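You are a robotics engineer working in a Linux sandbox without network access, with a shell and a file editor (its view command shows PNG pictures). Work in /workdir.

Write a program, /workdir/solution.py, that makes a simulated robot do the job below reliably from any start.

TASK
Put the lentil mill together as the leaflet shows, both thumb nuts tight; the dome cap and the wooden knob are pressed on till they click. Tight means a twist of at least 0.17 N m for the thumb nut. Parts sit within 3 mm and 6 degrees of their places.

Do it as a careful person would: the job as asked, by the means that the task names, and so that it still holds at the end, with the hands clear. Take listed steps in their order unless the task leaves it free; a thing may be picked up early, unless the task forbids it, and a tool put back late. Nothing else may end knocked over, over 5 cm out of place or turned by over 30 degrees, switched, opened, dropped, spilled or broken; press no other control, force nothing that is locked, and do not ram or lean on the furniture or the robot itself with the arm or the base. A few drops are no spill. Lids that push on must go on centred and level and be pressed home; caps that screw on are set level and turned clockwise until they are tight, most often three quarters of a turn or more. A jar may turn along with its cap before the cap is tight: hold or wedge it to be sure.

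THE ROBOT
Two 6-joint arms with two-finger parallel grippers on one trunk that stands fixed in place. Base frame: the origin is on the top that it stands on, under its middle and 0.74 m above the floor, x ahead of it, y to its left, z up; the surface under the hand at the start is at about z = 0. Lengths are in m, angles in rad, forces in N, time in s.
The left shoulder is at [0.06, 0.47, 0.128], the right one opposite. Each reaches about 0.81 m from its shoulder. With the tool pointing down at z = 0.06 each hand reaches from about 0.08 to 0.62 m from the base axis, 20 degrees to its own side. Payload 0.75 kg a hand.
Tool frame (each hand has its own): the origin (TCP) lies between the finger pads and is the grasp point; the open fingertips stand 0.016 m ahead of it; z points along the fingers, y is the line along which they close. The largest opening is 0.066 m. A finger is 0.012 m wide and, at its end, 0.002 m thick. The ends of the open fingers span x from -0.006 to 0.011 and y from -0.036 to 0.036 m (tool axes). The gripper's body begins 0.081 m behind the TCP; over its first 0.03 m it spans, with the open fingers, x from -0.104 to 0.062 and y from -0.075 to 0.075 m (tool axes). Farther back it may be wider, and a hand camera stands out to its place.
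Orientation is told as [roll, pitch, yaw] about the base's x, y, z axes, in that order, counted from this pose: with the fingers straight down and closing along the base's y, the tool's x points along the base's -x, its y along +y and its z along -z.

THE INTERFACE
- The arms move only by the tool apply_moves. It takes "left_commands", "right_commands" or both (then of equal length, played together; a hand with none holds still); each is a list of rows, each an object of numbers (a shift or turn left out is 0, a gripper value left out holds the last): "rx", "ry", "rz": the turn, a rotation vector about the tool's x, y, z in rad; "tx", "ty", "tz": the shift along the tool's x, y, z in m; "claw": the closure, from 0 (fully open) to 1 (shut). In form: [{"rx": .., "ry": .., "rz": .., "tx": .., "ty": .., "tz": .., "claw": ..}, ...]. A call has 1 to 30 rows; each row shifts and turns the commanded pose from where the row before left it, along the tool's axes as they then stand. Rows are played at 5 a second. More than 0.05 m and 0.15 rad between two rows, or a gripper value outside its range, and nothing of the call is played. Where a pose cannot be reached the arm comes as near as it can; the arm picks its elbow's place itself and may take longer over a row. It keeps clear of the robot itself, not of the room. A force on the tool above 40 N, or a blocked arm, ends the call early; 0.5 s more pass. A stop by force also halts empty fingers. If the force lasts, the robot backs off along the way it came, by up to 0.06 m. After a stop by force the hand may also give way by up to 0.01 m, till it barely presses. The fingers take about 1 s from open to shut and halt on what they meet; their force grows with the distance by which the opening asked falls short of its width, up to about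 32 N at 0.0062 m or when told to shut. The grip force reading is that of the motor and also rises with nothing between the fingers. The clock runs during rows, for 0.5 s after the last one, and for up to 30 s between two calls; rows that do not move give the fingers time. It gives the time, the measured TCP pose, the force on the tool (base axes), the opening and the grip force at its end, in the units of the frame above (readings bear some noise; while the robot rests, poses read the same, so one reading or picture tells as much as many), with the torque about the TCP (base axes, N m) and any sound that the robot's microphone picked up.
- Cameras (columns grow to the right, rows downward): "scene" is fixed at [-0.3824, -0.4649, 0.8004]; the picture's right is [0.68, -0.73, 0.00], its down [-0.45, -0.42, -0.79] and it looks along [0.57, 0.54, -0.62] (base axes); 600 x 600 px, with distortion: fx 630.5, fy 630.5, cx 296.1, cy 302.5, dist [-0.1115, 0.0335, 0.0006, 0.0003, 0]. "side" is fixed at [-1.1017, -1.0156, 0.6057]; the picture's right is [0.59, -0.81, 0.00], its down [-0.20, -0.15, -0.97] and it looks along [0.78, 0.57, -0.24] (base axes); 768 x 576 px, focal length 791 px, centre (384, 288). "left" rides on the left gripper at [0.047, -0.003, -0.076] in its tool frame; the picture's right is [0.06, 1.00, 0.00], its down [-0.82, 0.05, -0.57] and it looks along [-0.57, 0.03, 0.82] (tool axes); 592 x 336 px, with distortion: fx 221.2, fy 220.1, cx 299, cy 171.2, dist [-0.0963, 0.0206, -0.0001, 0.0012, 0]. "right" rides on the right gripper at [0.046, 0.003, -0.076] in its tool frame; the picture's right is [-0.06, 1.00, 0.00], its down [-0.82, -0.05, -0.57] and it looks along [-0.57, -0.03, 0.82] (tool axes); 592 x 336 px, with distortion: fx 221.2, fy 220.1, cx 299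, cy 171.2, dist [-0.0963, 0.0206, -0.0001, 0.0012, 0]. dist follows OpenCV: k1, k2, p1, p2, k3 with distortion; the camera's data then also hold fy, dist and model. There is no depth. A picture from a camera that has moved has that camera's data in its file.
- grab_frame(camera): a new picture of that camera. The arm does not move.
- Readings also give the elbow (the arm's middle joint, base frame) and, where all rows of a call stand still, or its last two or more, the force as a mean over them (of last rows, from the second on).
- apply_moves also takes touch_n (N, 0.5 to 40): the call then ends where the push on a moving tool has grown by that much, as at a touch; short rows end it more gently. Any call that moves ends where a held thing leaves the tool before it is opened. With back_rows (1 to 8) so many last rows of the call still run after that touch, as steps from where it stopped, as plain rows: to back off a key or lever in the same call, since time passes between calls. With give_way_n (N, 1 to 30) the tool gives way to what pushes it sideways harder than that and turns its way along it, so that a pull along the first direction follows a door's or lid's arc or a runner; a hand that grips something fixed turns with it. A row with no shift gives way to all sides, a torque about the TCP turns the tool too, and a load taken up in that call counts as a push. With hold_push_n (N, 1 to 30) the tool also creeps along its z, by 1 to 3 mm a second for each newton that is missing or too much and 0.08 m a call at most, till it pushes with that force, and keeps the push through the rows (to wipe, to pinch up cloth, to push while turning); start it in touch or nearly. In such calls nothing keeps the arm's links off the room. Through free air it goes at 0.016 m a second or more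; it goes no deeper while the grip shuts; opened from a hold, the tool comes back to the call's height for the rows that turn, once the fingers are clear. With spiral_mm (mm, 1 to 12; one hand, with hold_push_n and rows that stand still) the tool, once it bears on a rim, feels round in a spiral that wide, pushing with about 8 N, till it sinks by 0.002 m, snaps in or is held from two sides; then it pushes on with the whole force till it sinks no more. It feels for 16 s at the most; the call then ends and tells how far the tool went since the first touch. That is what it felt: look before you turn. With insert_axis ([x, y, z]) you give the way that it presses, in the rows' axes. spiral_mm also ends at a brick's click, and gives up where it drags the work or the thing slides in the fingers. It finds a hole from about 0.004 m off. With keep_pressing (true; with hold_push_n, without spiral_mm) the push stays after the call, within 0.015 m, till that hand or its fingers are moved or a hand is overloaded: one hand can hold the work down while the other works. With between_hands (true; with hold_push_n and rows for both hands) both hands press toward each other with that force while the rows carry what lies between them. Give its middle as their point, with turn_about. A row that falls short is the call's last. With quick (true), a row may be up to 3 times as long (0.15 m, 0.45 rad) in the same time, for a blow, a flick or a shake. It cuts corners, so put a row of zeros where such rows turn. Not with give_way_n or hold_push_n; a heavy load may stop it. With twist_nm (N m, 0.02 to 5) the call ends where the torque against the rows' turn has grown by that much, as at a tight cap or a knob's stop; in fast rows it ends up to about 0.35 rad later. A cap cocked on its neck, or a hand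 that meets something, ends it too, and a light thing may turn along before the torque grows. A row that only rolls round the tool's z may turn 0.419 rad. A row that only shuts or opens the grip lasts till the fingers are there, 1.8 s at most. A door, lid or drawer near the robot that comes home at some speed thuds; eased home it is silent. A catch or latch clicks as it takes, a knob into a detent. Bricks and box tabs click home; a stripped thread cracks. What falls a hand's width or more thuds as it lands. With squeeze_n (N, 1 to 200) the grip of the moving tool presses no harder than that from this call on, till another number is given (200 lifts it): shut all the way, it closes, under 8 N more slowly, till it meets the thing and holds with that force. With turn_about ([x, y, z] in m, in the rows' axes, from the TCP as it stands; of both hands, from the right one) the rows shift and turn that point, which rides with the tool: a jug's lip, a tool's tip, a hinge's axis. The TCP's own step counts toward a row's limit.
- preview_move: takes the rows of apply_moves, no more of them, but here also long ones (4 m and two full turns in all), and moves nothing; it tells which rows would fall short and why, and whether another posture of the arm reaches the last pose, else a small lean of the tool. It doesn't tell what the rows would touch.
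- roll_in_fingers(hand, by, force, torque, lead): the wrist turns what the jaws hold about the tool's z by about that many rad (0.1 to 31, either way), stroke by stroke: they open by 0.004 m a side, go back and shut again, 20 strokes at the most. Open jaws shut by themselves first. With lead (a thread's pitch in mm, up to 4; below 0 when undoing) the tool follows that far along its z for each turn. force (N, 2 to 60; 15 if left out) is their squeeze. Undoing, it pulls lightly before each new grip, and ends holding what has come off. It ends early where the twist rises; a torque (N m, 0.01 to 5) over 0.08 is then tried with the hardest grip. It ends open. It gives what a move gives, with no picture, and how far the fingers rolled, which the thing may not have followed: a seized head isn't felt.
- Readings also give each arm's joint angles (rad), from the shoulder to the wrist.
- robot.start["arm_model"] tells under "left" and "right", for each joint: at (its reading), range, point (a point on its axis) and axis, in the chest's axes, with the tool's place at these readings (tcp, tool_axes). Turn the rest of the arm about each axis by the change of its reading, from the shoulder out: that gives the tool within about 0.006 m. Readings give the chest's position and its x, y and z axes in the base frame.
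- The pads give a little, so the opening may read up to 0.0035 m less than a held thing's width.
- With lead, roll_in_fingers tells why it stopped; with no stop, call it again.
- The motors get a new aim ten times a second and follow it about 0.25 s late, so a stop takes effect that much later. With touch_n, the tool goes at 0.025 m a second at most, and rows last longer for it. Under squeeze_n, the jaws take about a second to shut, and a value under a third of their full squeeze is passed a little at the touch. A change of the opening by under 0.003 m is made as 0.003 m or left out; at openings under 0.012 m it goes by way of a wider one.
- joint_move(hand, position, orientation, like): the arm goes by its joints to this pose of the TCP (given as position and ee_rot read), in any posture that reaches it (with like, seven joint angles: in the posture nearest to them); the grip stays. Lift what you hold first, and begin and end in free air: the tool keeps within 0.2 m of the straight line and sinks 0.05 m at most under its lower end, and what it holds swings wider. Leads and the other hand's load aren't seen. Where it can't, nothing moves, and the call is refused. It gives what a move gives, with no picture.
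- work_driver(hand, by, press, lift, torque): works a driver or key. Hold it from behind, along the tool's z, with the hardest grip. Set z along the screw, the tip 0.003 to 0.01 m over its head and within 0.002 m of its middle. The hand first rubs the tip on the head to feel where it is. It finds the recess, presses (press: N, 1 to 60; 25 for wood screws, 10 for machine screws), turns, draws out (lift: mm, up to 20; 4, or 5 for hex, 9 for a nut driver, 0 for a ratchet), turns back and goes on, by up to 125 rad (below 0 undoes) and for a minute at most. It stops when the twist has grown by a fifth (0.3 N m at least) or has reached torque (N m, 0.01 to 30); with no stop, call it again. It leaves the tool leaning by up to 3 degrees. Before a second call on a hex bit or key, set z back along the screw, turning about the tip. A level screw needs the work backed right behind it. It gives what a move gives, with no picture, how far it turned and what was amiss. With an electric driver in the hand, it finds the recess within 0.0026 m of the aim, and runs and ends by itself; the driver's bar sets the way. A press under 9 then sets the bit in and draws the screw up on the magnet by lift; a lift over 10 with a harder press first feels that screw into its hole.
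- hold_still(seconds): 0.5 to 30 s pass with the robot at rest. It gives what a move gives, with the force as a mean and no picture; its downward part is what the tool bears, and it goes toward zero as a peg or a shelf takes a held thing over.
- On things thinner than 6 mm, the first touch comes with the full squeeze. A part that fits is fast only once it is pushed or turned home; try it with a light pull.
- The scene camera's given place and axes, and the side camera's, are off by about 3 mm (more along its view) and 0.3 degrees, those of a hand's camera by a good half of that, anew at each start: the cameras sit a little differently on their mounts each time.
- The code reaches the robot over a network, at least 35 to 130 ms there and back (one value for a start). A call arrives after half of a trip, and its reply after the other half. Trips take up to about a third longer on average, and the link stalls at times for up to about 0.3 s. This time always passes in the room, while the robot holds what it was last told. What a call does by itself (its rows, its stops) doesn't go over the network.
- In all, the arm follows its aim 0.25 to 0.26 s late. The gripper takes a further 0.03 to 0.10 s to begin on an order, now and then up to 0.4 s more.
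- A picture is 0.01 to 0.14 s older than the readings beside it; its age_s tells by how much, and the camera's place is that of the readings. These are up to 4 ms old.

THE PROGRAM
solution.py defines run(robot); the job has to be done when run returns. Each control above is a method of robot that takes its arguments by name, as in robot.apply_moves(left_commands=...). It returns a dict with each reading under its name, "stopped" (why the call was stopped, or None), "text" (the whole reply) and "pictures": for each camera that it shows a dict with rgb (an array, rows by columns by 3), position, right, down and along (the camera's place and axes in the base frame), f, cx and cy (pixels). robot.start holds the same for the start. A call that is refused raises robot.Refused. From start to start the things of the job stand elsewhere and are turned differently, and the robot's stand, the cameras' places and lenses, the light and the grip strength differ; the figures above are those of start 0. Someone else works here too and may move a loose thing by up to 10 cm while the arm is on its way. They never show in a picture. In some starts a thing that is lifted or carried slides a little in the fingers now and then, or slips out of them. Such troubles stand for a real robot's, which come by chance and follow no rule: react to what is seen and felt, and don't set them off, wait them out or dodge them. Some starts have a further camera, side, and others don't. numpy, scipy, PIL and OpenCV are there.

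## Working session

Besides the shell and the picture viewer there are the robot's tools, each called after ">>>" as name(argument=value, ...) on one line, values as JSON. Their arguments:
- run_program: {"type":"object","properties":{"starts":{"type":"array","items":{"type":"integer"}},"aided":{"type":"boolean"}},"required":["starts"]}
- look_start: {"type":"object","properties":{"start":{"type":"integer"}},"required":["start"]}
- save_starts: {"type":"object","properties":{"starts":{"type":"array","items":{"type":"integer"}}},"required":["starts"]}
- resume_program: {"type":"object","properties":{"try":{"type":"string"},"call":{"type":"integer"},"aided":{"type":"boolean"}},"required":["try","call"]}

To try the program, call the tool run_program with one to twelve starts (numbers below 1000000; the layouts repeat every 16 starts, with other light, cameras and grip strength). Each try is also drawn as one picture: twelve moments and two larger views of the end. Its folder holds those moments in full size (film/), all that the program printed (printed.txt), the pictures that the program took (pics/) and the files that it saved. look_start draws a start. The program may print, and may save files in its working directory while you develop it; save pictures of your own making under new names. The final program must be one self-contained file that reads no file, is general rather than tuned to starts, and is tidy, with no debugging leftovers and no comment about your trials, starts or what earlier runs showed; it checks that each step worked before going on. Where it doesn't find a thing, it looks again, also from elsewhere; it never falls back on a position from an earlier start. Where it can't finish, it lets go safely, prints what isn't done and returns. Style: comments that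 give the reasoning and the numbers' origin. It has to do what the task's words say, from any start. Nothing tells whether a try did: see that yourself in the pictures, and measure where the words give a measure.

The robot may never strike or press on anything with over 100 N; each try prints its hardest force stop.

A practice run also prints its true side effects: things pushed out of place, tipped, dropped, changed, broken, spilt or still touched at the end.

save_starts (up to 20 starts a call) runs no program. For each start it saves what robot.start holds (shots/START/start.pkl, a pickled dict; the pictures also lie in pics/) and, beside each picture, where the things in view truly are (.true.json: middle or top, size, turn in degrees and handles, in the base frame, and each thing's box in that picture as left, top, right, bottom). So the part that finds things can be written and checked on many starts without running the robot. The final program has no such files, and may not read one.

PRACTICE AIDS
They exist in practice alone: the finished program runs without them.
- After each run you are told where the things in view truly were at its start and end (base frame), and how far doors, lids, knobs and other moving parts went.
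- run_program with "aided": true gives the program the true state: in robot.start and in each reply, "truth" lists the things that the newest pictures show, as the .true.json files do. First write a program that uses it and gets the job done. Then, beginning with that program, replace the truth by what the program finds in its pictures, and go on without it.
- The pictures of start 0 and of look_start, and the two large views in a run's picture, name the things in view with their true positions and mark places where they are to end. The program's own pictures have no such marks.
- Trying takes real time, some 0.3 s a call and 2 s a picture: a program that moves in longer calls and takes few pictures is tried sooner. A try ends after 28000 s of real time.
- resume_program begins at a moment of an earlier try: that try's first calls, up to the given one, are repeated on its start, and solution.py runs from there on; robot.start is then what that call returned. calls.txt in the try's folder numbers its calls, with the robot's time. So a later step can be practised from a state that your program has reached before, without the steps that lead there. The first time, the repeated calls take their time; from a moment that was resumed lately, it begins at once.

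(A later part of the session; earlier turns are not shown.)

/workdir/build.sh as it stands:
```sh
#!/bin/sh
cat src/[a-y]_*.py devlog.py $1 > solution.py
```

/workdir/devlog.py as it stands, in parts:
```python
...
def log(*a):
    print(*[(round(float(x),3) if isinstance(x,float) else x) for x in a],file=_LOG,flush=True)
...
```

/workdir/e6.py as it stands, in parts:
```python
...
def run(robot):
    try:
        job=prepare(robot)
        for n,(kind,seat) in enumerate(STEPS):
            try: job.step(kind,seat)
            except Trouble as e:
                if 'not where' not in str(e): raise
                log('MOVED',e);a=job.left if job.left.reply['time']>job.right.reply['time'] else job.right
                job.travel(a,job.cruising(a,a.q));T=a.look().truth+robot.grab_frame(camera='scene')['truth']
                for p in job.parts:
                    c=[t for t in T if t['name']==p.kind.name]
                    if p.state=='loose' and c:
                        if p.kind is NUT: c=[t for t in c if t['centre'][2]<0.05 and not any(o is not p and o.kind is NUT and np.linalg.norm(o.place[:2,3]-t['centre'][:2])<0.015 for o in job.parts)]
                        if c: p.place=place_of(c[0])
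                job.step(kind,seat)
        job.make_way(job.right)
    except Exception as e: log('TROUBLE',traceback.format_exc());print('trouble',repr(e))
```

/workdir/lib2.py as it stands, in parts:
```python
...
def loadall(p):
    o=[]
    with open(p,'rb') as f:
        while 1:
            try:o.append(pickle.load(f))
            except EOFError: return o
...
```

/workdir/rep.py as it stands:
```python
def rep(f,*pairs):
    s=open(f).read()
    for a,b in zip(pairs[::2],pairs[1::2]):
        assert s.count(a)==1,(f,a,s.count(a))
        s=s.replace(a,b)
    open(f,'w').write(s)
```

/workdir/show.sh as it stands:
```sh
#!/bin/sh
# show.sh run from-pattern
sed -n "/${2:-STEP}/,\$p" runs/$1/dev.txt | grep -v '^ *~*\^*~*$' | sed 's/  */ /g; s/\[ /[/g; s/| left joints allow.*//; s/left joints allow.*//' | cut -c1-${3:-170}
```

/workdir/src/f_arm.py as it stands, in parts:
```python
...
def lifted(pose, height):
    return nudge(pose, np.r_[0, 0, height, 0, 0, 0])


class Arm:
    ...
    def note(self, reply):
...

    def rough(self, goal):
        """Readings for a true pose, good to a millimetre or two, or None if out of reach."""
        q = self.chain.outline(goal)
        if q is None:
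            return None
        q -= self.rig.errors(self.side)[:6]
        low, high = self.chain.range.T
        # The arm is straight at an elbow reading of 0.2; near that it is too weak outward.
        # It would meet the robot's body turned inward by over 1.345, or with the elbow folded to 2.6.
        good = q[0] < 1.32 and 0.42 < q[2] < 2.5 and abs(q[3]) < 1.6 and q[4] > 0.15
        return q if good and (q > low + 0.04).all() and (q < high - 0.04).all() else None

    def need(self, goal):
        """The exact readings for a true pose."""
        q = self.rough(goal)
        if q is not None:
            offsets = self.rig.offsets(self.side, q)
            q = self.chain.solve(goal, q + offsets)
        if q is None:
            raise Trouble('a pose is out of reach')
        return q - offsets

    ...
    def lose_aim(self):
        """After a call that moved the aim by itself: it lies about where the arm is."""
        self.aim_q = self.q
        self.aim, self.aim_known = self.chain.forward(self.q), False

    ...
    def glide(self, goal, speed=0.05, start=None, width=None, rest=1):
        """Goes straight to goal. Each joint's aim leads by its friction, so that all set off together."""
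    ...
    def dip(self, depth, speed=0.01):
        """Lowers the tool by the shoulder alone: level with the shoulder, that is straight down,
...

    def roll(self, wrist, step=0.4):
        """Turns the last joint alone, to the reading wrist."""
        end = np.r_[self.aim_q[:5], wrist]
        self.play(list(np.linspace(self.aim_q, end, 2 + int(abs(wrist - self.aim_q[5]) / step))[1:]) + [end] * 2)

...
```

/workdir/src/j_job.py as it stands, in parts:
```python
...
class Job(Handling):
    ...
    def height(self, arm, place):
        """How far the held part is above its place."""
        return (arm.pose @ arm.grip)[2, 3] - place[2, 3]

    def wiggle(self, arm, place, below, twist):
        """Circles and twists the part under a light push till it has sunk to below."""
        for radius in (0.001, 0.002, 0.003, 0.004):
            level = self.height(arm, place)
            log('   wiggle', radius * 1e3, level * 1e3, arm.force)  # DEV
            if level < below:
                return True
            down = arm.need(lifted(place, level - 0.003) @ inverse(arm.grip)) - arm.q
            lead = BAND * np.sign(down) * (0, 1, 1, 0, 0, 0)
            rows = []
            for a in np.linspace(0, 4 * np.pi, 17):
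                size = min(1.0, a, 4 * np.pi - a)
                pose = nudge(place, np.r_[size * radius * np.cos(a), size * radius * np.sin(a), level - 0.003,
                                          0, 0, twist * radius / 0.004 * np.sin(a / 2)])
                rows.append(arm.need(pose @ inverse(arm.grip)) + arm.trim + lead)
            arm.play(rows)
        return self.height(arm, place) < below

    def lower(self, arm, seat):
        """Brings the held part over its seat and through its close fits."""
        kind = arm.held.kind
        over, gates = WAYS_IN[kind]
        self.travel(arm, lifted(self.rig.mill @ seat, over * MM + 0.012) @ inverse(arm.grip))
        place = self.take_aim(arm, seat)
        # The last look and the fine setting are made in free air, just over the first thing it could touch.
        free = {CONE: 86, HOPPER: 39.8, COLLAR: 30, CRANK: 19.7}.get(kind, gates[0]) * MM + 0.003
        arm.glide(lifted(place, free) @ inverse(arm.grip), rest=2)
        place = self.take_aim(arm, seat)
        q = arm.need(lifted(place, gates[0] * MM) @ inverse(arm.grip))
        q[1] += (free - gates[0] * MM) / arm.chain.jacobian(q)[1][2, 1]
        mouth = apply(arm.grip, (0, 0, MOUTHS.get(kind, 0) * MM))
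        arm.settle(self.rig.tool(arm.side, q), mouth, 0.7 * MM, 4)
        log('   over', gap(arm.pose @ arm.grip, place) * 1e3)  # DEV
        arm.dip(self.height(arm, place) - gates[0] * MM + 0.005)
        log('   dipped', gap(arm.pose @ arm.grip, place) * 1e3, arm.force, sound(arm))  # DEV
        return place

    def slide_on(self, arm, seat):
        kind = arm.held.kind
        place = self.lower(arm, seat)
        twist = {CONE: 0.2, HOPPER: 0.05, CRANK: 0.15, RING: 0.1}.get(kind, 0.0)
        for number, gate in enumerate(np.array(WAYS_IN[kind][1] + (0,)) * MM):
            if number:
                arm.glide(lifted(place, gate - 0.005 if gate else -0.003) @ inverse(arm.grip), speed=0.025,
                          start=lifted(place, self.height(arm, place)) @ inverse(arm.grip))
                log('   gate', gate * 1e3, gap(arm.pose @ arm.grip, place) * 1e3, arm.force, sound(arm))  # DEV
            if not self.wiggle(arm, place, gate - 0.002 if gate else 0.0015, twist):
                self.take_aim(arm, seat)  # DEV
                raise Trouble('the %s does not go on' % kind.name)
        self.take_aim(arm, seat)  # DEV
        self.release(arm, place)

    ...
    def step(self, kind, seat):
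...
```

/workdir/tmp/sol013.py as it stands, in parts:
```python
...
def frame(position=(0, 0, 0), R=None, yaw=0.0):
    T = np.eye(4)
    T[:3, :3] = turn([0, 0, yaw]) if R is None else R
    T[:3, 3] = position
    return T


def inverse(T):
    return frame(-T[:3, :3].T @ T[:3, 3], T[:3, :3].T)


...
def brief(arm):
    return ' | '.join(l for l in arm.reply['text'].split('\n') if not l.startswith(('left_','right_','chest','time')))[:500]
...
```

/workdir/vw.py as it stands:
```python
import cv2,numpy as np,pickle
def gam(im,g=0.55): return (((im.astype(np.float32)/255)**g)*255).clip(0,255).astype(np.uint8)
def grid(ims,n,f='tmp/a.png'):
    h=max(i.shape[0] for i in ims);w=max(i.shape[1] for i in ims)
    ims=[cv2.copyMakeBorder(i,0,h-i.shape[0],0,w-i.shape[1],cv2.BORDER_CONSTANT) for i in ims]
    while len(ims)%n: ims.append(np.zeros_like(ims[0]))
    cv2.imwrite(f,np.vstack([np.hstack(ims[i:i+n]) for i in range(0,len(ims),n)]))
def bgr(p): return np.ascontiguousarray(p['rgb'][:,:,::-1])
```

>>> resume_program(try="013_start8", call=98, aided=true)

```text
start 8: the program ran to its end; ended at 169 s after 4 calls; force stops 0; side effects: spindle is still touched; picture: runs/014_start8/film.png
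truly, at the start (base frame, m): flour drawer middle [0.158, 0.227, 0.019], turned -49.0 degrees; spindle middle [0.307, -0.009, 0.059], turned -108.0 degrees; cone burr middle [0.454, 0.055, 0.01], turned -156.0 degrees; ring burr middle [0.449, 0.17, 0.01], turned 155.0 degrees; hopper middle [0.231, 0.397, 0.018], turned -133.0 degrees; spacer collar middle [0.412, -0.138, 0.005], turned -126.0 degrees; mill crank middle [0.207, -0.014, 0.013], turned -5.0 degrees; thumb nut middle [0.37, 0.372, 0.008], turned -115.0 degrees; thumb nut middle [0.478, 0.26, 0.008], turned -65.0 degrees; dome cap middle [0.206, -0.118, 0.007], turned -128.0 degrees; wooden knob middle [0.181, 0.122, 0.015], turned -169.0 degrees; mung bean box middle [0.308, -0.391, 0.02], turned -88.0 degrees; red pepper tin middle [0.232, -0.391, 0.02], turned -90.0 degrees; brown carton left bottom flap middle [0.258, -0.545, 0.011], turned to 0.0 degrees (shut 90.0, open 0.0); wheat box middle [0.382, -0.391, 0.02], turned -92.0 degrees; brown carton left wall middle [0.35, -0.545, 0.011], turned to 2.0 degrees (shut 90.0, open 0.0)
truly, at the end (base frame, m): flour drawer middle [0.326, 0.17, 0.027], turned -91.0 degrees; spindle middle [0.343, 0.171, 0.102], turned -176.0 degrees; cone burr middle [0.454, 0.055, 0.01], turned -156.0 degrees; ring burr middle [0.449, 0.17, 0.01], turned 155.0 degrees; hopper middle [0.231, 0.397, 0.018], turned -133.0 degrees; spacer collar middle [0.412, -0.138, 0.005], turned -126.0 degrees; mill crank middle [0.207, -0.014, 0.013], turned -5.0 degrees; thumb nut middle [0.37, 0.372, 0.008], turned -115.0 degrees; thumb nut middle [0.478, 0.26, 0.008], turned -65.0 degrees; dome cap middle [0.206, -0.118, 0.007], turned -128.0 degrees; wooden knob middle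 [0.219, 0.057, 0.015], turned 150.0 degrees; spindle block middle [0.306, -0.006, 0.009], turned -108.0 degrees; wheat box middle [0.382, -0.391, 0.02], turned -92.0 degrees; mung bean box middle [0.308, -0.391, 0.02], turned -88.0 degrees; brown carton left wall middle [0.35, -0.545, 0.011], turned to 2.0 degrees (shut 90.0, open 0.0); cress seed box middle [0.456, -0.391, 0.02], turned -94.0 degrees
truly, parts that move: brown carton left bottom flap turns from 90 (shut) to 0 (open) degrees: 0 at the start, 0 to 0 on the way, 0 at the end; brown carton left wall turns from 90 (shut) to 0 (open) degrees: 2 at the start, 2 to 2 on the way, 2 at the end; brown carton left top flap turns from 90 (shut) to 0 (open) degrees: 0 at the start, 0 to 0 on the way, 0 at the end
[0.3427, 0.159, 0.1367] [0.049, -0.023, -1.436]
time: 166.7 | left_position: [0.3409, 0.1622, 0.1243] | left_ee_rot: [0.068, -0.03, -1.433] | left_wrist_force: [1.9, -2.1, 3.2] | left_mean force: [0.38, 0.05, 7.71] | left_torque: [0.23, 0.12, 0.0] | left_joint angles: [0.85, 0.197, 0.0, 1.669, -0.044, 1.215, -0.569] | left joints allow a turn about the tool's z of: [2.443, -3.491] | the left tool went since the first touch: [-0.0018, 0.0035, -0.0126] | stopped in row 5 (left hand): it sank and bears again, or is held from two sides; the commanded pose is now the measured one
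time: 167.9 | left_position: [0.341, 0.162, 0.1243] | left_ee_rot: [0.068, -0.031, -1.433] | left_wrist_force: [2.0, -1.9, 4.5] | left_mean force: [1.78, -1.92, 2.85] | left_torque: [0.22, 0.11, 0.01] | left_joint angles: [0.85, 0.197, 0.0, 1.669, -0.042, 1.213, -0.569] | left joints allow a turn about the tool's z of: [2.443, -3.491]
[{'name': 'spindle', 'centre': [0.343, 0.17, 0.098], 'size': [0.016, 0.016, 0.108], 'yaw': -177.0, 'tilt': 2, 'foot_top_z': [0.044, 0.152]}]
time: 169.3 | left_position: [0.3403, 0.1631, 0.128] | left_ee_rot: [0.061, -0.021, -1.431] | left_wrist_force: [0.5, 0.9, -4.6] | left_mean force: [0.86, -0.56, -5.15] | left_torque: [-0.18, -0.23, 0.01] | left_joint angles: [0.85, 0.197, 0.0, 1.655, -0.042, 1.239, -0.569] | left joints allow a turn about the tool's z of: [2.443, -3.491]
```

```bash
cd /workdir
python3 - <<'E'
from rep import rep
rep('src/f_arm.py',
'''    def rough(self, goal):
        """Readings for a true pose, good to a millimetre or two, or None if out of reach."""''',
'''    def rough(self, goal, margin=0.04):
        """Readings for a true pose, good to a millimetre or two, or None within margin (rad) of out of reach."""''',
'''        good = q[0] < 1.32 and 0.42 < q[2] < 2.5 and abs(q[3]) < 1.6 and q[4] > 0.15
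        return q if good and (q > low + 0.04).all() and (q < high - 0.04).all() else None''',
'''        good = q[0] < 1.335 - margin and 0.3 + 3 * margin < q[2] < 2.56 - margin and abs(q[3]) < 1.7 and q[4] > 0.15
        return q if good and (q > low + 0.01 + margin).all() and (q < high - 0.01 - margin).all() else None''',
"        q = self.rough(goal)\n        if q is not None:","        q = self.rough(goal, 0.0)\n        if q is not None:",
'''    def roll(self, wrist, step=0.4):''',
'''    def feel(self, push, spiral):
        """Lets the robot rub the held part round on a rim (spiral, in mm) and push it in where it sinks."""
        self.note(self.robot.apply_moves(**{self.side + '_commands': [{}] * 5}, hold_push_n=push, spiral_mm=spiral,
                                         insert_axis=(-self.aim[2, :3]).tolist()))
        log('   felt', brief(self).split('left tool went')[-1])  # DEV
        self.lose_aim()

    def roll(self, wrist, step=0.4):''')
s=open('src/j_job.py').read()
a=s.index('    def wiggle(');b=s.index('    def lower(')
s=s[:a]+'''    def wiggle(self, arm, place, below, twist):
        """Feels for the way in till the held part has sunk to below; a keyed part is also tried turned by twist."""
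        for attempt, turned in enumerate((0, twist, -twist)):
            level = self.height(arm, place)
            if level < below:
                return True
            if attempt:
                over = lifted(place, level + 0.002) @ frame(yaw=turned) @ inverse(arm.grip)
                arm.glide(lifted(arm.pose, 0.002), speed=0.02)
                arm.glide(over, speed=0.02)
                arm.dip(self.height(arm, place) - level + 0.002)
            if self.height(arm, place) > below:
                arm.feel(6, 4 + attempt)
            log('   wiggle', attempt, gap(arm.pose @ arm.grip, place) * 1e3, arm.force)  # DEV
        return self.height(arm, place) < below

'''+s[b:]
open('src/j_job.py','w').write(s)
rep('src/j_job.py',"twist = {CONE: 0.2, HOPPER: 0.05, CRANK: 0.15, RING: 0.1}.get(kind, 0.0)","twist = {CONE: 0.08, HOPPER: 0.02, CRANK: 0.06, RING: 0.05}.get(kind, 0.0)")
rep('e6.py',"if 'not where' not in str(e): raise","if 'out of reach' in str(e) and not job.left.held and not job.right.held: log('REPLAN');job.step(kind,seat);continue\n                if 'not where' not in str(e): raise")
E
./build.sh e6.py; python3 -c "import ast;ast.parse(open('solution.py').read())"
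```

```text
(no output)
```

>>> run_program(starts=[5,8,2], aided=true)

```text
start 5: the program ran to its end; ended at 483 s after 254 calls; force stops 0; side effects: none; picture: runs/015_start5/film.png
truly, at the start (base frame, m): flour drawer middle [0.187, 0.189, 0.019], turned -106.0 degrees; spindle middle [0.404, -0.115, 0.059], turned -63.0 degrees; cone burr middle [0.438, 0.117, 0.01], turned 85.0 degrees; ring burr middle [0.097, 0.025, 0.01], turned -84.0 degrees; hopper middle [0.338, 0.375, 0.018], turned -124.0 degrees; spacer collar middle [0.249, -0.02, 0.005], turned 177.0 degrees; mill crank middle [0.293, -0.204, 0.013], turned 92.0 degrees; thumb nut middle [0.288, 0.225, 0.008], turned 163.0 degrees; thumb nut middle [0.195, -0.012, 0.008], turned -151.0 degrees; dome cap middle [0.527, -0.212, 0.007], turned 142.0 degrees; wooden knob middle [0.357, -0.213, 0.015], turned -6.0 degrees; spindle block middle [0.404, -0.115, 0.009], turned -63.0 degrees; red tape gun middle [0.364, -0.365, 0.029], turned 0.0 degrees; mill leaflet middle [0.62, 0.122, 0.133], turned -89.0 degrees; mung bean box middle [0.308, -0.491, 0.02], turned -88.0 degrees; wheat box middle [0.382, -0.491, 0.02], turned -92.0 degrees
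truly, at the end (base frame, m): flour drawer middle [0.325, 0.07, 0.027], turned -91.0 degrees; spindle middle [0.345, 0.07, 0.098], turned -89.0 degrees; cone burr middle [0.345, 0.07, 0.076], turned 1.0 degrees; ring burr middle [0.345, 0.07, 0.076], turned 90.0 degrees; hopper middle [0.345, 0.07, 0.104], turned -90.0 degrees; spacer collar middle [0.249, -0.02, 0.005], turned 177.0 degrees; mill crank middle [0.293, -0.204, 0.013], turned 92.0 degrees; thumb nut middle [0.345, 0.14, 0.098], turned -178.0 degrees; thumb nut middle [0.195, -0.012, 0.008], turned -151.0 degrees; dome cap middle [0.527, -0.212, 0.007], turned 142.0 degrees; wooden knob middle [0.357, -0.213, 0.015], turned -6.0 degrees; wheat box middle [0.382, -0.491, 0.02], turned -92.0 degrees; mung bean box middle [0.308, -0.491, 0.02], turned -88.0 degrees; mill leaflet middle [0.62, 0.122, 0.133], turned -89.0 degrees; red tape gun middle [0.364, -0.365, 0.029], turned 0.0 degrees; cress seed box middle [0.456, -0.491, 0.02], turned -94.0 degrees
trouble Trouble('stopped in row 17 (left hand): the held thing left the tool; the commanded pose is now the measured one')

start 8: the program ran to its end; ended at 711 s after 436 calls; force stops 1, the hardest at 43 N; side effects: mill crank is still touched; spindle cap is still touched; picture: runs/015_start8/film.png
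truly, at the start (base frame, m): flour drawer middle [0.158, 0.227, 0.019], turned -49.0 degrees; spindle middle [0.307, -0.009, 0.059], turned -108.0 degrees; cone burr middle [0.454, 0.055, 0.01], turned -156.0 degrees; ring burr middle [0.449, 0.17, 0.01], turned 155.0 degrees; hopper middle [0.231, 0.397, 0.018], turned -133.0 degrees; spacer collar middle [0.412, -0.138, 0.005], turned -126.0 degrees; mill crank middle [0.207, -0.014, 0.013], turned -5.0 degrees; thumb nut middle [0.37, 0.372, 0.008], turned -115.0 degrees; thumb nut middle [0.478, 0.26, 0.008], turned -65.0 degrees; dome cap middle [0.206, -0.118, 0.007], turned -128.0 degrees; wooden knob middle [0.181, 0.122, 0.015], turned -169.0 degrees; mung bean box middle [0.308, -0.391, 0.02], turned -88.0 degrees; red pepper tin middle [0.232, -0.391, 0.02], turned -90.0 degrees; brown carton left bottom flap middle [0.258, -0.545, 0.011], turned to 0.0 degrees (shut 90.0, open 0.0); wheat box middle [0.382, -0.391, 0.02], turned -92.0 degrees; brown carton left wall middle [0.35, -0.545, 0.011], turned to 2.0 degrees (shut 90.0, open 0.0)
truly, at the end (base frame, m): flour drawer middle [0.326, 0.17, 0.027], turned -91.0 degrees; spindle middle [0.345, 0.169, 0.098], turned 179.0 degrees; cone burr middle [0.345, 0.169, 0.076], turned 179.0 degrees; ring burr middle [0.344, 0.17, 0.076], turned 90.0 degrees; hopper middle [0.345, 0.169, 0.104], turned -90.0 degrees; spacer collar middle [0.346, 0.168, 0.127], turned -94.0 degrees; mill crank middle [0.346, 0.137, 0.144], turned -91.0 degrees; thumb nut middle [0.345, 0.24, 0.098], turned 171.0 degrees; thumb nut middle [0.345, 0.1, 0.098], turned -118.0 degrees; dome cap middle [0.346, 0.168, 0.152], turned -62.0 degrees; wooden knob middle [0.218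, 0.057, 0.015], turned 150.0 degrees; spindle block middle [0.307, -0.009, 0.009], turned -108.0 degrees; wheat box middle [0.382, -0.391, 0.02], turned -92.0 degrees; mung bean box middle [0.308, -0.391, 0.02], turned -88.0 degrees; brown carton left wall middle [0.35, -0.545, 0.011], turned to 2.0 degrees (shut 90.0, open 0.0); cress seed box middle [0.456, -0.391, 0.02], turned -94.0 degrees
truly, parts that move: brown carton left bottom flap turns from 90 (shut) to 0 (open) degrees: 0 at the start, 0 to 0 on the way, 0 at the end; brown carton left wall turns from 90 (shut) to 0 (open) degrees: 2 at the start, 2 to 2 on the way, 2 at the end; brown carton left top flap turns from 90 (shut) to 0 (open) degrees: 0 at the start, 0 to 0 on the way, 0 at the end
trouble Trouble('stopped in row 11 (left hand): the force on the tool passed its limit at 43 N (the readings are from after the stop); the commanded pose is now the measured one')

start 2: the program ran to its end; ended at 471 s after 258 calls; force stops 0; side effects: mill nut2 is still touched; picture: runs/015_start2/film.png
truly, at the start (base frame, m): flour drawer middle [0.192, 0.134, 0.019], turned 3.0 degrees; spindle middle [0.377, -0.127, 0.059], turned -111.0 degrees; cone burr middle [0.268, -0.084, 0.01], turned 51.0 degrees; ring burr middle [0.184, 0.007, 0.01], turned -34.0 degrees; hopper middle [0.254, 0.346, 0.018], turned 147.0 degrees; spacer collar middle [0.429, 0.126, 0.005], turned 83.0 degrees; mill crank middle [0.24, -0.241, 0.013], turned 168.0 degrees; thumb nut middle [0.428, 0.193, 0.008], turned -164.0 degrees; thumb nut middle [0.382, 0.242, 0.008], turned -101.0 degrees; dome cap middle [0.271, -0.131, 0.007], turned -1.0 degrees; wooden knob middle [0.395,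 -0.251, 0.015], turned 77.0 degrees; spindle block middle [0.377, -0.127, 0.009], turned -111.0 degrees; mill leaflet middle [0.591, 0.018, 0.133], turned -98.0 degrees; red tape gun middle [0.364, -0.365, 0.029], turned 0.0 degrees
truly, at the end (base frame, m): flour drawer middle [0.326, 0.069, 0.027], turned -90.0 degrees; spindle middle [0.345, 0.07, 0.098], turned -90.0 degrees; cone burr middle [0.346, 0.07, 0.076], turned -90.0 degrees; ring burr middle [0.345, 0.07, 0.076], turned 90.0 degrees; hopper middle [0.345, 0.069, 0.104], turned -90.0 degrees; spacer collar middle [0.429, 0.126, 0.005], turned 83.0 degrees; mill crank middle [0.24, -0.241, 0.013], turned 168.0 degrees; thumb nut middle [0.428, 0.193, 0.008], turned -164.0 degrees; thumb nut middle [0.345, 0.14, 0.098], turned -148.0 degrees; dome cap middle [0.271, -0.131, 0.007], turned -1.0 degrees; wooden knob middle [0.395, -0.251, 0.015], turned 77.0 degrees; wheat box middle [0.382, -0.491, 0.02], turned -92.0 degrees; mung bean box middle [0.308, -0.491, 0.02], turned -88.0 degrees; mill leaflet middle [0.591, 0.018, 0.133], turned -98.0 degrees; red tape gun middle [0.364, -0.365, 0.029], turned 0.0 degrees; cress seed box middle [0.456, -0.491, 0.02], turned -94.0 degrees
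truly, parts that move: brown carton left bottom flap turns from 90 (shut) to 0 (open) degrees: 0 at the start, 0 to 0 on the way, 0 at the end; brown carton left wall turns from 90 (shut) to 0 (open) degrees: 2 at the start, 2 to 2 on the way, 2 at the end
trouble Trouble('stopped in row 13 (left hand): the held thing left the tool; the commanded pose is now the measured one')
```

```bash
cd /workdir; ./show.sh 015_start8 "STEP thumb" 150 | grep -v ' aim ' | head -150
```

```text
STEP thumb nut [370. 372.] 264.3
 plan 0.001 [array([0., -10.]), array([0. , -59.2])]
 #48 loose 0.67 147 [362. 379.1 -1.5] -115 T[370, 372, 8] -115 0
 #49 loose 0.65 148 [362.1 379. -1.8] -115 T[370, 372, 8] -115 0
 at grip [0.4 -0.2 2.3] [-4.2 -8.1 0.6]
 at grip [0.1 0.2 0.5] [1.7 -2.2 1.6]
 opening 22.8 23.7 33.2
 #50 held 0.66 88 [361.9 378.4 -1.9] -115 [0.1 0. 0.2 0.2 0.2 0.3] T[370, 372, 8] -115 0
 #51 held 0.63 88 [343.4 245.1 116.6] -164 [-0. -0. -0. 0.2 0.5 0. ] T[347, 239, 125] -164 1
 #52 held 0.6 88 [340.5 245.6 100.2] -164 [0.1 0. -0. 0.2 0.8 0. ] T[345, 240, 109] -164 0
 settle 0 [0.1 0. 3.1]
 settle 1 [0.5 -0.9 1.1]
 settle 2 [0.2 0.3 -0.3]
 over [0. -0.4 14.5 -4.9 -9.5 -1.1]
 dipped [0.8 0.5 7.9 5.5 1.2 0.9] [0.2 -0.2 2.2] 
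 #53 held 0.62 88 [340.7 246. 96.7] -164 [0. 0. -0. 0. 0.2 0. ] T[345, 240, 105] -164 1
 rolled 2.475 [1.1 -0.2 6.4 -3.8 6.4] 0.11 -2.87 [-1.4 0.7 -1.5] 
 #54 held 0.48 87 [340.7 246.6 95. ] 54 [0.5 -0. 0.3 0.1 0.4 0. ] T[345, 240, 103] 59 0
 back -0.04 7.78
 rolled 8.268 [2. -0.4 7.4 4.5 -17.7] 0.08 -1.005 [5.5 -2.7 0.2] 
 #55 held 0.48 85 [341.8 246.1 95.8] 55 [0.8 -0.1 0.3 -0.1 1.8 -0. ] T[345, 240, 103] 106 0
 back -0.12 13.259
 rolled 14.052 [2.9 -0.4 5.3 4. -1. ] 0.08 0.844 [-4.3 4.7 0.7] 
 #56 held 0.51 86 [341.2 246.4 94. ] 54 [-0.5 0.1 0.2 0.2 2.3 -0. ] T[345, 240, 102] 141 0
 back -0.09 12.797
 rolled 19.839 [0.8 0.1 5.6 8.5 -15.8] 0.14 2.937 [6.2 -5.7 -0.5] 
 #57 held 0.44 86 [342. 246.1 94. ] 54 [2. -0.2 0.4 -0.1 1.2 -0. ] T[345, 240, 101] 177 0
 back -0.06 13.793
 rolled 25.624 [4. -0.7 3.4 2.6 6. ] 0.1 5.705 [-5.8 4.4 0.7] 
 #58 held 0.5 85 [341.5 246.5 92.6] 54 [-1.6 0. -0.1 0.1 4. -0. ] T[345, 240, 100] -146 0
 back -0.09 19.813
 rolled 31.397 [1.8 -0.1 3.8 14.6 -17.5] 0.14 4.524 [3.9 -4. 0.3] 
 #59 held 0.5 87 [341.9 246.4 92.4] 54 [1.2 0. 0.3 -0.1 1.2 0. ] T[345, 240, 99] -37 0
 back -0.11 17.706
 rolled 37.179 [3.7 -0.7 1.1 4.1 -4.4] 0.11 13.592 [-3.9 4.1 0.5] 
 #60 held 0.58 86 [341.3 246.6 90.5] 54 [-1.6 0.1 -0.3 0.2 3.1 -0.1] T[345, 240, 98] -2 0
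 back -0.12 26.613
 rolled 42.946 [1.8 -0. 1.7 16.3 -23.9] 0.21 6.254 [5.6 -4.4 -0.2] 
 #61 held 0.56 87 [341.2 246.2 90.5] 54 [0.9 0.1 0.1 0.3 0.1 -0.1] T[345, 240, 98] -176 0
 back -0.06 20.157
 tighten 0.2 2871.546 3.454 
 tighten 0.23 2844.313 5.687 
 tighten 0.27 2817.387 7.613 
 tighten 0.28 2795.538 4.462 
 tighten 0.26 2769.751 5.249 
 tighten 0.23 2744.544 5.456 
 tighten 0.26 2720.066 4.934 
 tighten 0.3 2696.14 3.86 
 tighten 0.33 2669.717 5.283 
 tighten 0.3 2646.585 3.415 
 tighten 0.35 2620.396 4.604 
 tighten 0.45 2602.606 -2.606 
 #62 held 0.22 86 [340.1 247.6 90.7] 10 [0.5 0.2 0.1 -0.1 -0.1 0. ] T[345, 240, 98] 171 0
STEP thumb nut [478. 260.] 404.0
 plan 0.0 [array([0., -5.]), array([0. , -59.2])]
 #63 loose 0.67 147 [473. 269.1 -1.9] -65 T[478, 260, 8] -65 0
 #64 loose 0.69 148 [473. 269.2 -1.8] -65 T[478, 260, 8] -65 0
 at grip [-0.1 0.4 1.7] [-2.6 -6. 15.7]
 at grip [-0.4 0.4 -0.1] [1.1 1.3 1.7]
 opening 21.9 23.7 33.6
 #65 held 0.64 84 [473. 268.9 -2. ] -65 [0. -0.1 0.1 0.2 0.1 -0. ] T[478, 260, 8] -63 0
 #66 held 0.55 83 [342.9 104.7 106.2] -120 [0. 0. 0.1 0. 1.3 0. ] T[343, 98, 114] -118 1
 #67 held 0.58 84 [342.2 105.5 102.5] -120 [-0. -0. 0. -0.1 1.1 0. ] T[343, 99, 110] -118 1
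 settle 0 [0.9 -1.2 2.1]
 settle 1 [-0.3 -0.3 2. ]
 settle 2 [1.5 -0.4 -0.9]
 settle 3 [0.1 0.3 -0.1]
 over [-0. -0.4 14.3 -4.4 -6.4 0.1]
 dipped [0.9 0.7 6.7 6.4 3.5 4.1] [-0.5 -0.3 5.5] 
 #68 held 0.56 83 [344.5 106.3 96.5] -119 [0.1 0. 0. 0.2 0.3 -0. ] T[345, 100, 104] -117 0
 rolled 2.707 [1.7 -0.5 6.6 6.8 -2.3] 0.08 6.475 [-2.4 2.2 0.1] 
 #69 held 0.51 84 [344.2 106.5 96. ] 85 [-0. 0.1 -0. 0.1 -0.3 -0. ] T[345, 100, 103] 89 0
 back -0.09 21.08
 rolled 8.488 [0. 0.9 4.4 4.9 0.3] 0.13 5.765 [2.8 -3. 0.5] 
 #70 held 0.38 86 [343.6 106.8 94. ] 85 [1.3 -0.1 -0.1 -0.1 -4.1 -0. ] T[345, 100, 102] 127 0
 back -0.14 23.501
 rolled 14.263 [3.1 -1.1 4.6 -3.5 9.8] 0.09 6.58 [-3.4 3.2 1. ] 
 #71 held 0.53 86 [344.1 106.6 94.1] 85 [-1.8 0.2 -0.1 0.4 1.8 0. ] T[345, 100, 102] -86 0
 back -0.06 16.575
 rolled 20.054 [1.6 -0.2 3.3 9.4 -10.2] 0.07 16.082 [3.3 -3.2 -1.1] 
 #72 held 0.43 85 [343.9 106.8 93.1] 85 [-0.4 -0.2 -0.5 -0.2 -2.9 -0.1] T[345, 100, 101] 127 0
 back -0.1 20.657
 rolled 25.825 [-1.5 1.8 3. -11.8 5.1] 0.14 5.51 [-1. -0.3 1.8] 
 #73 held 0.28 86 [342.2 107.6 92.4] 86 [1.6 0.4 0.1 0.4 0.1 0. ] T[345, 100, 101] -89 0
 back -0.13 22.332
 rolled 31.601 [0.1 0.9 1.9 6.3 -1.8] 0.1 6.574 [3.8 -4.9 -1.1] 
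 #74 held 0.42 84 [343.7 107.1 91.6] 85 [1.4 -0. -0.1 -0.1 -4.3 -0.1] T[345, 100, 100] -53 0
 back -0.1 27.049
 rolled 37.368 [2.7 -0.9 1. -10.1 8.7] 0.11 6.496 [-5.8 6.7 0.2] 
 #75 held 0.45 86 [343.8 106.7 90.8] 86 [-1.7 0.1 -0.4 0.4 0.9 0.1] T[345, 100, 99] -17 0
 back -0.08 26.644
 rolled 43.142 [-0.3 1.3 -0.3 2.1 0.6] 0.13 14.248 [5.7 -7.3 0. ] 
 #76 held 0.51 65 [343.6 107. 89.5] 85 [1.8 -0. -0.2 -0. -5.4 -0.1] T[345, 100, 98] 19 0
 back -0.12 32.654
 rolled 48.898 [6.9 -3.9 0.1 -2.8 -11.6] 0.22 11.544 [1.6 -2.5 -0.4] 
 #77 held 0.26 82 [349.7 103.3 89.6] 85 [0.1 -0.5 0. -0.5 1.2 -0.2] T[345, 100, 98] -127 0
 back -0.1 30.174
 tighten 0.12 2864.057 10.943 
 tighten 0.09 2837.823 12.177 
 tighten 0.16 2812.65 12.35 
 tighten 0.15 2787.715 12.285 
 tighten 0.15 2765.19 9.81 
 tighten 0.15 2738.069 11.931 
 tighten 0.13 2714.229 10.771 
 tighten 0.14 2686.887 13.113 
 tighten 0.13 2665.013 9.987 
 tighten 0.13 2636.853 13.147 
 tighten 0.14 2614.305 10.695 
 tighten 0.17 2591.502 8.498 
 tighten 0.15 2564.948 10.052 
 tighten 0.15 2542.209 7.791 
 tighten 0.13 2519.282 5.718 
 tighten 0.15 2490.542 9.458 
 tighten 0.17 2466.973 8.027 
 tighten 0.14 2445.601 4.399 
 tighten 0.13 2411.888 13.112 
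 tighten 0.13 2388.873 11.127 
 tighten 0.17 2365.108 9.892 
 tighten 0.2 2341.183 8.817 
 #78 held 0.26 81 [344.2 104.7 89.3] 26 [-0.8 -0.1 -0. 0.1 -0.4 0. ] T[345, 100, 98] -118 0
STEP spacer collar [412. -138.] 572.2
 shift right 0.001 [220. 20.]
 #79 loose 0.85 144 [416. -130. -0.5] -126 T[412, -138, 5] -126 0
 #80 loose 0.84 144 [415.5 -129.8 -0.2] -126 T[412, -138, 5] -126 0
 at grip [-0.5 0. -0.4] [4. 0.5 -1.2]
 opening 19.2 21.0 33.2
 #81 held 0.82 90 [414.7 -129.4 -0. ] -126 [-0.1 1.7 -0.2 0.5 -1.2 2.1] T[412, -137, 5] -127 0
 set down [-0.8 -0.1 -0.3 1.3 1. 1.7]
 plan 0.0 [array([0. , -75.1]), array([0. , -44.2])]
 #82 loose 0.7 144 [222. 18.7 1.5] -120 T[222, 17, 5] -121 0
 #83 loose 0.69 144 [222.1 18.9 1.3] -120 T[222, 17, 5] -121 0
 at grip [1.9 -4.4 1.3] [-3.3 -4. 22. ]
 at grip [0.4 -1.4 1.2] [-5.6 -3.4 15.3]
 opening 19.5 21.0 33.5
 #84 held 0.65 85 [215.9 16.8 1.8] -120 [-0.6 0. -0.5 0.1 -1.4 1.8] T[216, 15, 5] -124 0
 #85 held 0.69 85 [343.8 174. 158.7] -91 [0. -0.1 -0.2 -0.2 -2.5 0.1] T[345, 167, 164] -95 1
 #86 held 0.7 85 [343.7 176.6 151.6] -90 [0.1 0.1 -0.1 0.1 -1.3 0.1] T[345, 170, 157] -94 1
 settle 0 [-2.2 -0.7 3.2]
 settle 1 [0.7 -0.2 0.2]
 over [-1. 0.6 32.5 -17.2 -19.2 -9.2]
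 dipped [-0.3 -0.4 18.2 2.4 2.7 -11.1] [-0.1 -0.8 2. ] 
 gate 10.3 [-0.3 -0.2 5.2 2.5 2.5 -11.9] [-0.2 -1. 2.5] 
 gate 0.0 [-0.3 -0.5 -0.4 1.1 1.1 -11.3] [0.3 0.1 8.6] 
 #87 held 0.63 59 [342.3 175.2 121.3] -90 [-0. -0.1 -0. -0.1 -0.5 0. ] T[344, 169, 127] -94 0
STEP mill crank [176.1 -11.3] 635.5
 plan 0.683 [array([11.5, -5. ]), array([11.5, -89.2])]
 #88 loose 0.64 207 [176.4 -10.1 2.2] -5 T[207, -14, 13] -5 0
 at grip [2.4 -4.1 1.1] [4.2 -3.2 17.9]
 at grip [1. -1.3 1.6] [-5.3 -3.6 8. ]
 at grip [-0. 1. -1.3] [6.4 1.7 4.1]
```

```bash
cd /workdir; ./show.sh 015_start8 "STEP mill crank" 190 | grep -v ' aim ' | tail -n +6 | head -48; for s in 5 2; do echo == $s; ./show.sh 015_start$s "STEP thumb" 150 | grep -E 'rolled|tighten|!!' | tail -5; grep -E 'STEP|wiggle|felt|tight route' runs/015_start$s/dev.txt | cut -c1-170| sed 's/  */ /g'; done;  grep -E 'wiggle|felt|tight route' runs/015_start8/dev.txt | cut -c1-170| sed 's/  */ /g'
```

```text
 at grip [-0. 1. -1.3] [6.4 1.7 4.1]
 opening 10.8 11.0 32.7
 #89 held 0.63 178 [176.1 -10.6 2.7] -4 [0.3 -0.1 -0.4 0.8 0.5 -8. ] T[206, -15, 13] -5 0
 #90 held 0.63 178 [341.7 172.2 156.8] -91 [-0. 0. -0. 0.4 2.4 2.1] T[342, 134, 169] -91 2
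 #91 held 0.58 177 [342.8 175.6 150.6] -90 [0. 0.1 -0. 0.7 0.9 1.7] T[344, 137, 163] -91 1
 settle 0 [-1.8 -0.8 3.2]
 settle 1 [0.5 -0.5 -0.1]
 over [-0.8 0.9 22.1 -19.9 -10.9 -9.2]
 dipped [0.8 0.7 7.2 11.5 6.9 -9.6] [-2.6 3.7 -0.1] 
 gate 0.0 [0.7 -0.6 -0.6 2.2 -7.6 -2.2] [3.3 -4.1 12.3] 
 #92 held 0.53 170 [342.7 175.1 130.9] -90 [0. 0.1 0.1 -0. 3.5 7.1] T[344, 137, 144] -90 2
STEP dome cap [206. -118.] 667.2
 plan 1.062 [array([-20.1, -113. ]), array([-20.1, -44.2])]
 #93 loose 0.63 91 [209. -117.8 1.3] -128 T[206, -118, 7] -128 0
 #94 loose 0.58 90 [208.6 -118.3 0.6] -128 T[206, -118, 7] -128 0
 at grip [4.1 -4.2 -1.2] [-4. -0.5 22.2]
 at grip [2.1 -1.5 -1.2] [-4.4 -0.3 11.5]
 at grip [0.2 1.4 -1.4] [11.3 -0.2 3.1]
 opening 15.9 17.0 32.6
 #95 held 0.57 67 [206.3 -118.4 1. ] -128 [-1.1 0.2 -0. 0. 0.2 -6.2] T[204, -118, 7] -128 0
 #96 held 0.6 69 [342.7 173.1 159.8] -61 [0.3 -0.1 -0.2 -0.1 0.6 1. ] T[343, 168, 170] -61 0
 #97 held 0.66 69 [344.7 175.8 152.7] -60 [0.1 -0.1 -0.2 0. 0.4 -0.1] T[345, 171, 163] -61 1
 settle 0 [0.2 -2. 4.5]
 settle 1 [-0.3 0.5 2.1]
 settle 2 [-0.8 1.3 -0.1]
 settle 3 [-0.5 0.3 -1.1]
 over [0.4 -0.2 12. -8.7 -8. -10.7]
 dipped [1.2 -0.9 4.2 3.8 2.2 -10.6] [-0.6 0.7 1.2] 
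 pressed 0.003 [0.7 -0.7 -1.5 -3.8 -5.7 -9.2] [6.1 -6.2 1.9] 
 pressed 0.01 [2.6 -2.3 -1.9 -11. -18.4 -1.5] [0.3 -0.9 10.1] 
 pressed 0.018 [2.8 -2.7 -3.5 -21.5 -26.2 -1.2] [-4.7 2.9 18.8] 
 pressed 0.026 [3.3 -3.4 -4.1 -36.6 -36.4 -1.2] [-7.3 6.2 27.9] 
 !! 
TROUBLE Traceback (most recent call last):
 File "solution.py", line 1640, in run
 try: job.step(kind,seat)
 File "solution.py", line 1579, in step
 fit.get(kind, self.slide_on)(self.left, inverse(self.rig.mill) @ place)
 File "solution.py", line 1541, in press_on
 arm.glide(lifted(place, -depth) @ inverse(arm.grip), speed=0.02)
 File "solution.py", line 895, in glide
 self.play(rows + rows[-1:] * rest, width)
 File "solution.py", line 841, in play
 raise Trouble(self.reply['stopped'] or 'a move fell short')
<run_path>.Trouble: stopped in row 11 (left hand): the force on the tool passed its limit at 43 N (the readings are from after the stop); the commanded pose is now the measured one
== 5
 rolled 43.232 [0.4 -1.3 0.7 28. -28.6] 0.13 1.692 [8.6 -9.7 1. ] 
 rolled 48.974 [-21.7 -4.7 0.2 -28.8 19.6] 0.12 0.364 [-9.9 1.9 8.9] 
 rolled 54.698 [-21.6 0.7 4.4 -31.7 24.4] 0.14 1.844 [-15.3 9.6 5.8] 
 rolled 60.478 [-0.6 -0.7 0.3 16.3 -9.6] 0.15 -0.049 [-1.9 3. -0.6] 
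 !! 
STEP flour drawer [156.2 197.8] 57.7
STEP spindle [ 404. -115.] 122.3
STEP cone burr [438. 117.] 162.4
STEP ring burr [97. 25.] 211.1
 felt since the first touch: [0.0003, -0.0017, -0.0078] | stopped in row 5 (left hand): it sank and bears again, or is held from two sides; the commanded pose is now t
 wiggle 0 [ 1.9 -1.1 0.7 3.9 -4.5 -4.7] [ 1.1 -2.7 1.1]
STEP hopper [338. 375.] 257.6
STEP thumb nut [288. 225.] 300.5
== 2
 rolled 20.048 [-2.3 2.1 3.2 -6.9 -3. ] 0.09 -4.453 [2.5 -4.3 -1.5] 
 rolled 25.844 [-0.7 1. 2.6 -3.5 12.5] 0.13 1.141 [-3.8 4.9 0.8] 
 rolled 31.626 [-1.5 1.7 1.7 -6.1 -3.1] 0.1 -1.193 [1.6 -3.9 0.1] 
 rolled 37.409 [0.2 0.5 1. -1.2 6.6] 0.14 3.024 [-3.5 5. 1.1] 
 !! 
STEP flour drawer [193.7 102. ] 58.6
 tight route -1.937
STEP spindle [ 377. -127.] 153.3
STEP cone burr [268. -84.] 188.1
 tight route -1.996
 tight route -0.02
 tight route -0.833
 tight route -2.04
STEP ring burr [198.6 -39.7] 264.4
STEP hopper [254. 346.] 304.6
STEP thumb nut [382. 242.] 353.5
```

```bash
cd /workdir; grep -E 'pressed|!!' runs/015_start8/dev.txt | cut -c1-420 | sed 's/  */ /g; s/left joints allow[^|]*//'; python3 - <<'E'
exec(open('lib2.py').read())
M=[m for m in loadall('runs/015_start8/moves.pkl') if m[0]=='left']
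np.set_printoptions(precision=1)
for i in range(0,len(M),14):
    d=np.array([m[1][-1]-m[2] for m in M[i:i+14]])
    print(round(M[i][6]),M[i][5],np.median(d,0)*1e3,sum(len(m[1]) for m in M[i:i+14]))
print(ch['left'].range)
E
```

```text
 pressed 0.003 [ 0.7 -0.7 -1.5 -3.8 -5.7 -9.2] [ 6.1 -6.2 1.9] 
 pressed 0.01 [ 2.6 -2.3 -1.9 -11. -18.4 -1.5] [ 0.3 -0.9 10.1] 
 pressed 0.018 [ 2.8 -2.7 -3.5 -21.5 -26.2 -1.2] [-4.7 2.9 18.8] | heard: snap
 pressed 0.026 [ 3.3 -3.4 -4.1 -36.6 -36.4 -1.2] [-7.3 6.2 27.9] 
 !! | stops so far: 1, the hardest at 43 N | stopped in row 11 (left hand): the force on the tool passed its limit at 43 N (the readings are from after the stop); the commanded pose is now the measured one
2 None [ 3.  -8.1 -4.  -0.7 -0.3 -1.6] 139
69 wooden knob [-0.6 -6.4 -4.2 -2.2 -1.1  0.6] 80
93 flour drawer [-2.6 -6.8 -7.5 -2.4 -1.6  1.8] 80
117 flour drawer [ -4.1 -18.1  -3.   -1.8  -5.   -0.1] 124
152 spindle [  0.4 -20.1  -2.   -0.6  -6.6   0.6] 94
181 cone burr [ -0.2 -15.1  -1.5  -0.5  -4.    0.5] 106
210 ring burr [  3.4 -17.1  -4.4  -1.1  -2.5   5.8] 108
241 hopper [  3.2 -16.3  -8.5   0.1  -0.2   3.3] 108
271 None [-1.1 -9.5 -5.1 -1.4 -0.4 -0.6] 90
300 thumb nut [  3.5 -22.5  -5.6  -0.1   0.6   5. ] 126
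333 thumb nut [  3.1 -16.8  -9.6   0.1  -0.3   6.5] 112
368 thumb nut [  2.3 -23.3  -5.2  -3.   -1.5   9.4] 98
393 thumb nut [  1.2 -22.6  -6.1  -2.5  -1.4   5.4] 67
415 None [ -1.5 -10.7 -11.2  -1.7   1.6   9. ] 110
446 thumb nut [  4.  -28.6 -12.4  -0.4   2.9  14.9] 112
481 thumb nut [  0.1 -12.4 -11.3  -2.1   2.3  13.2] 126
514 thumb nut [  1.7 -12.5 -14.9  -3.1   4.6  16.4] 112
546 thumb nut [ -3.5 -12.  -15.8  -5.8   3.8  10.7] 42
562 thumb nut [ -4.4 -11.6 -17.3  -4.9   4.7  12.1] 78
612 None [  2.7 -17.4  -8.7  -2.    1.8  23.8] 80
639 None [ -0.5  -8.8 -26.1  -1.7   6.6  23. ] 95
664 mill crank [ -7.    1.5 -33.9  -7.1   5.3  20.8] 75
688 dome cap [  5.  -12.2  -1.9 -13.8  -4.6  31.5] 87
[[-3.1  3.1]
 [-1.8  1.2]
 [ 0.   3.1]
 [-3.1  3.1]
 [-1.8  2.2]
 [-3.1  3.1]]
```

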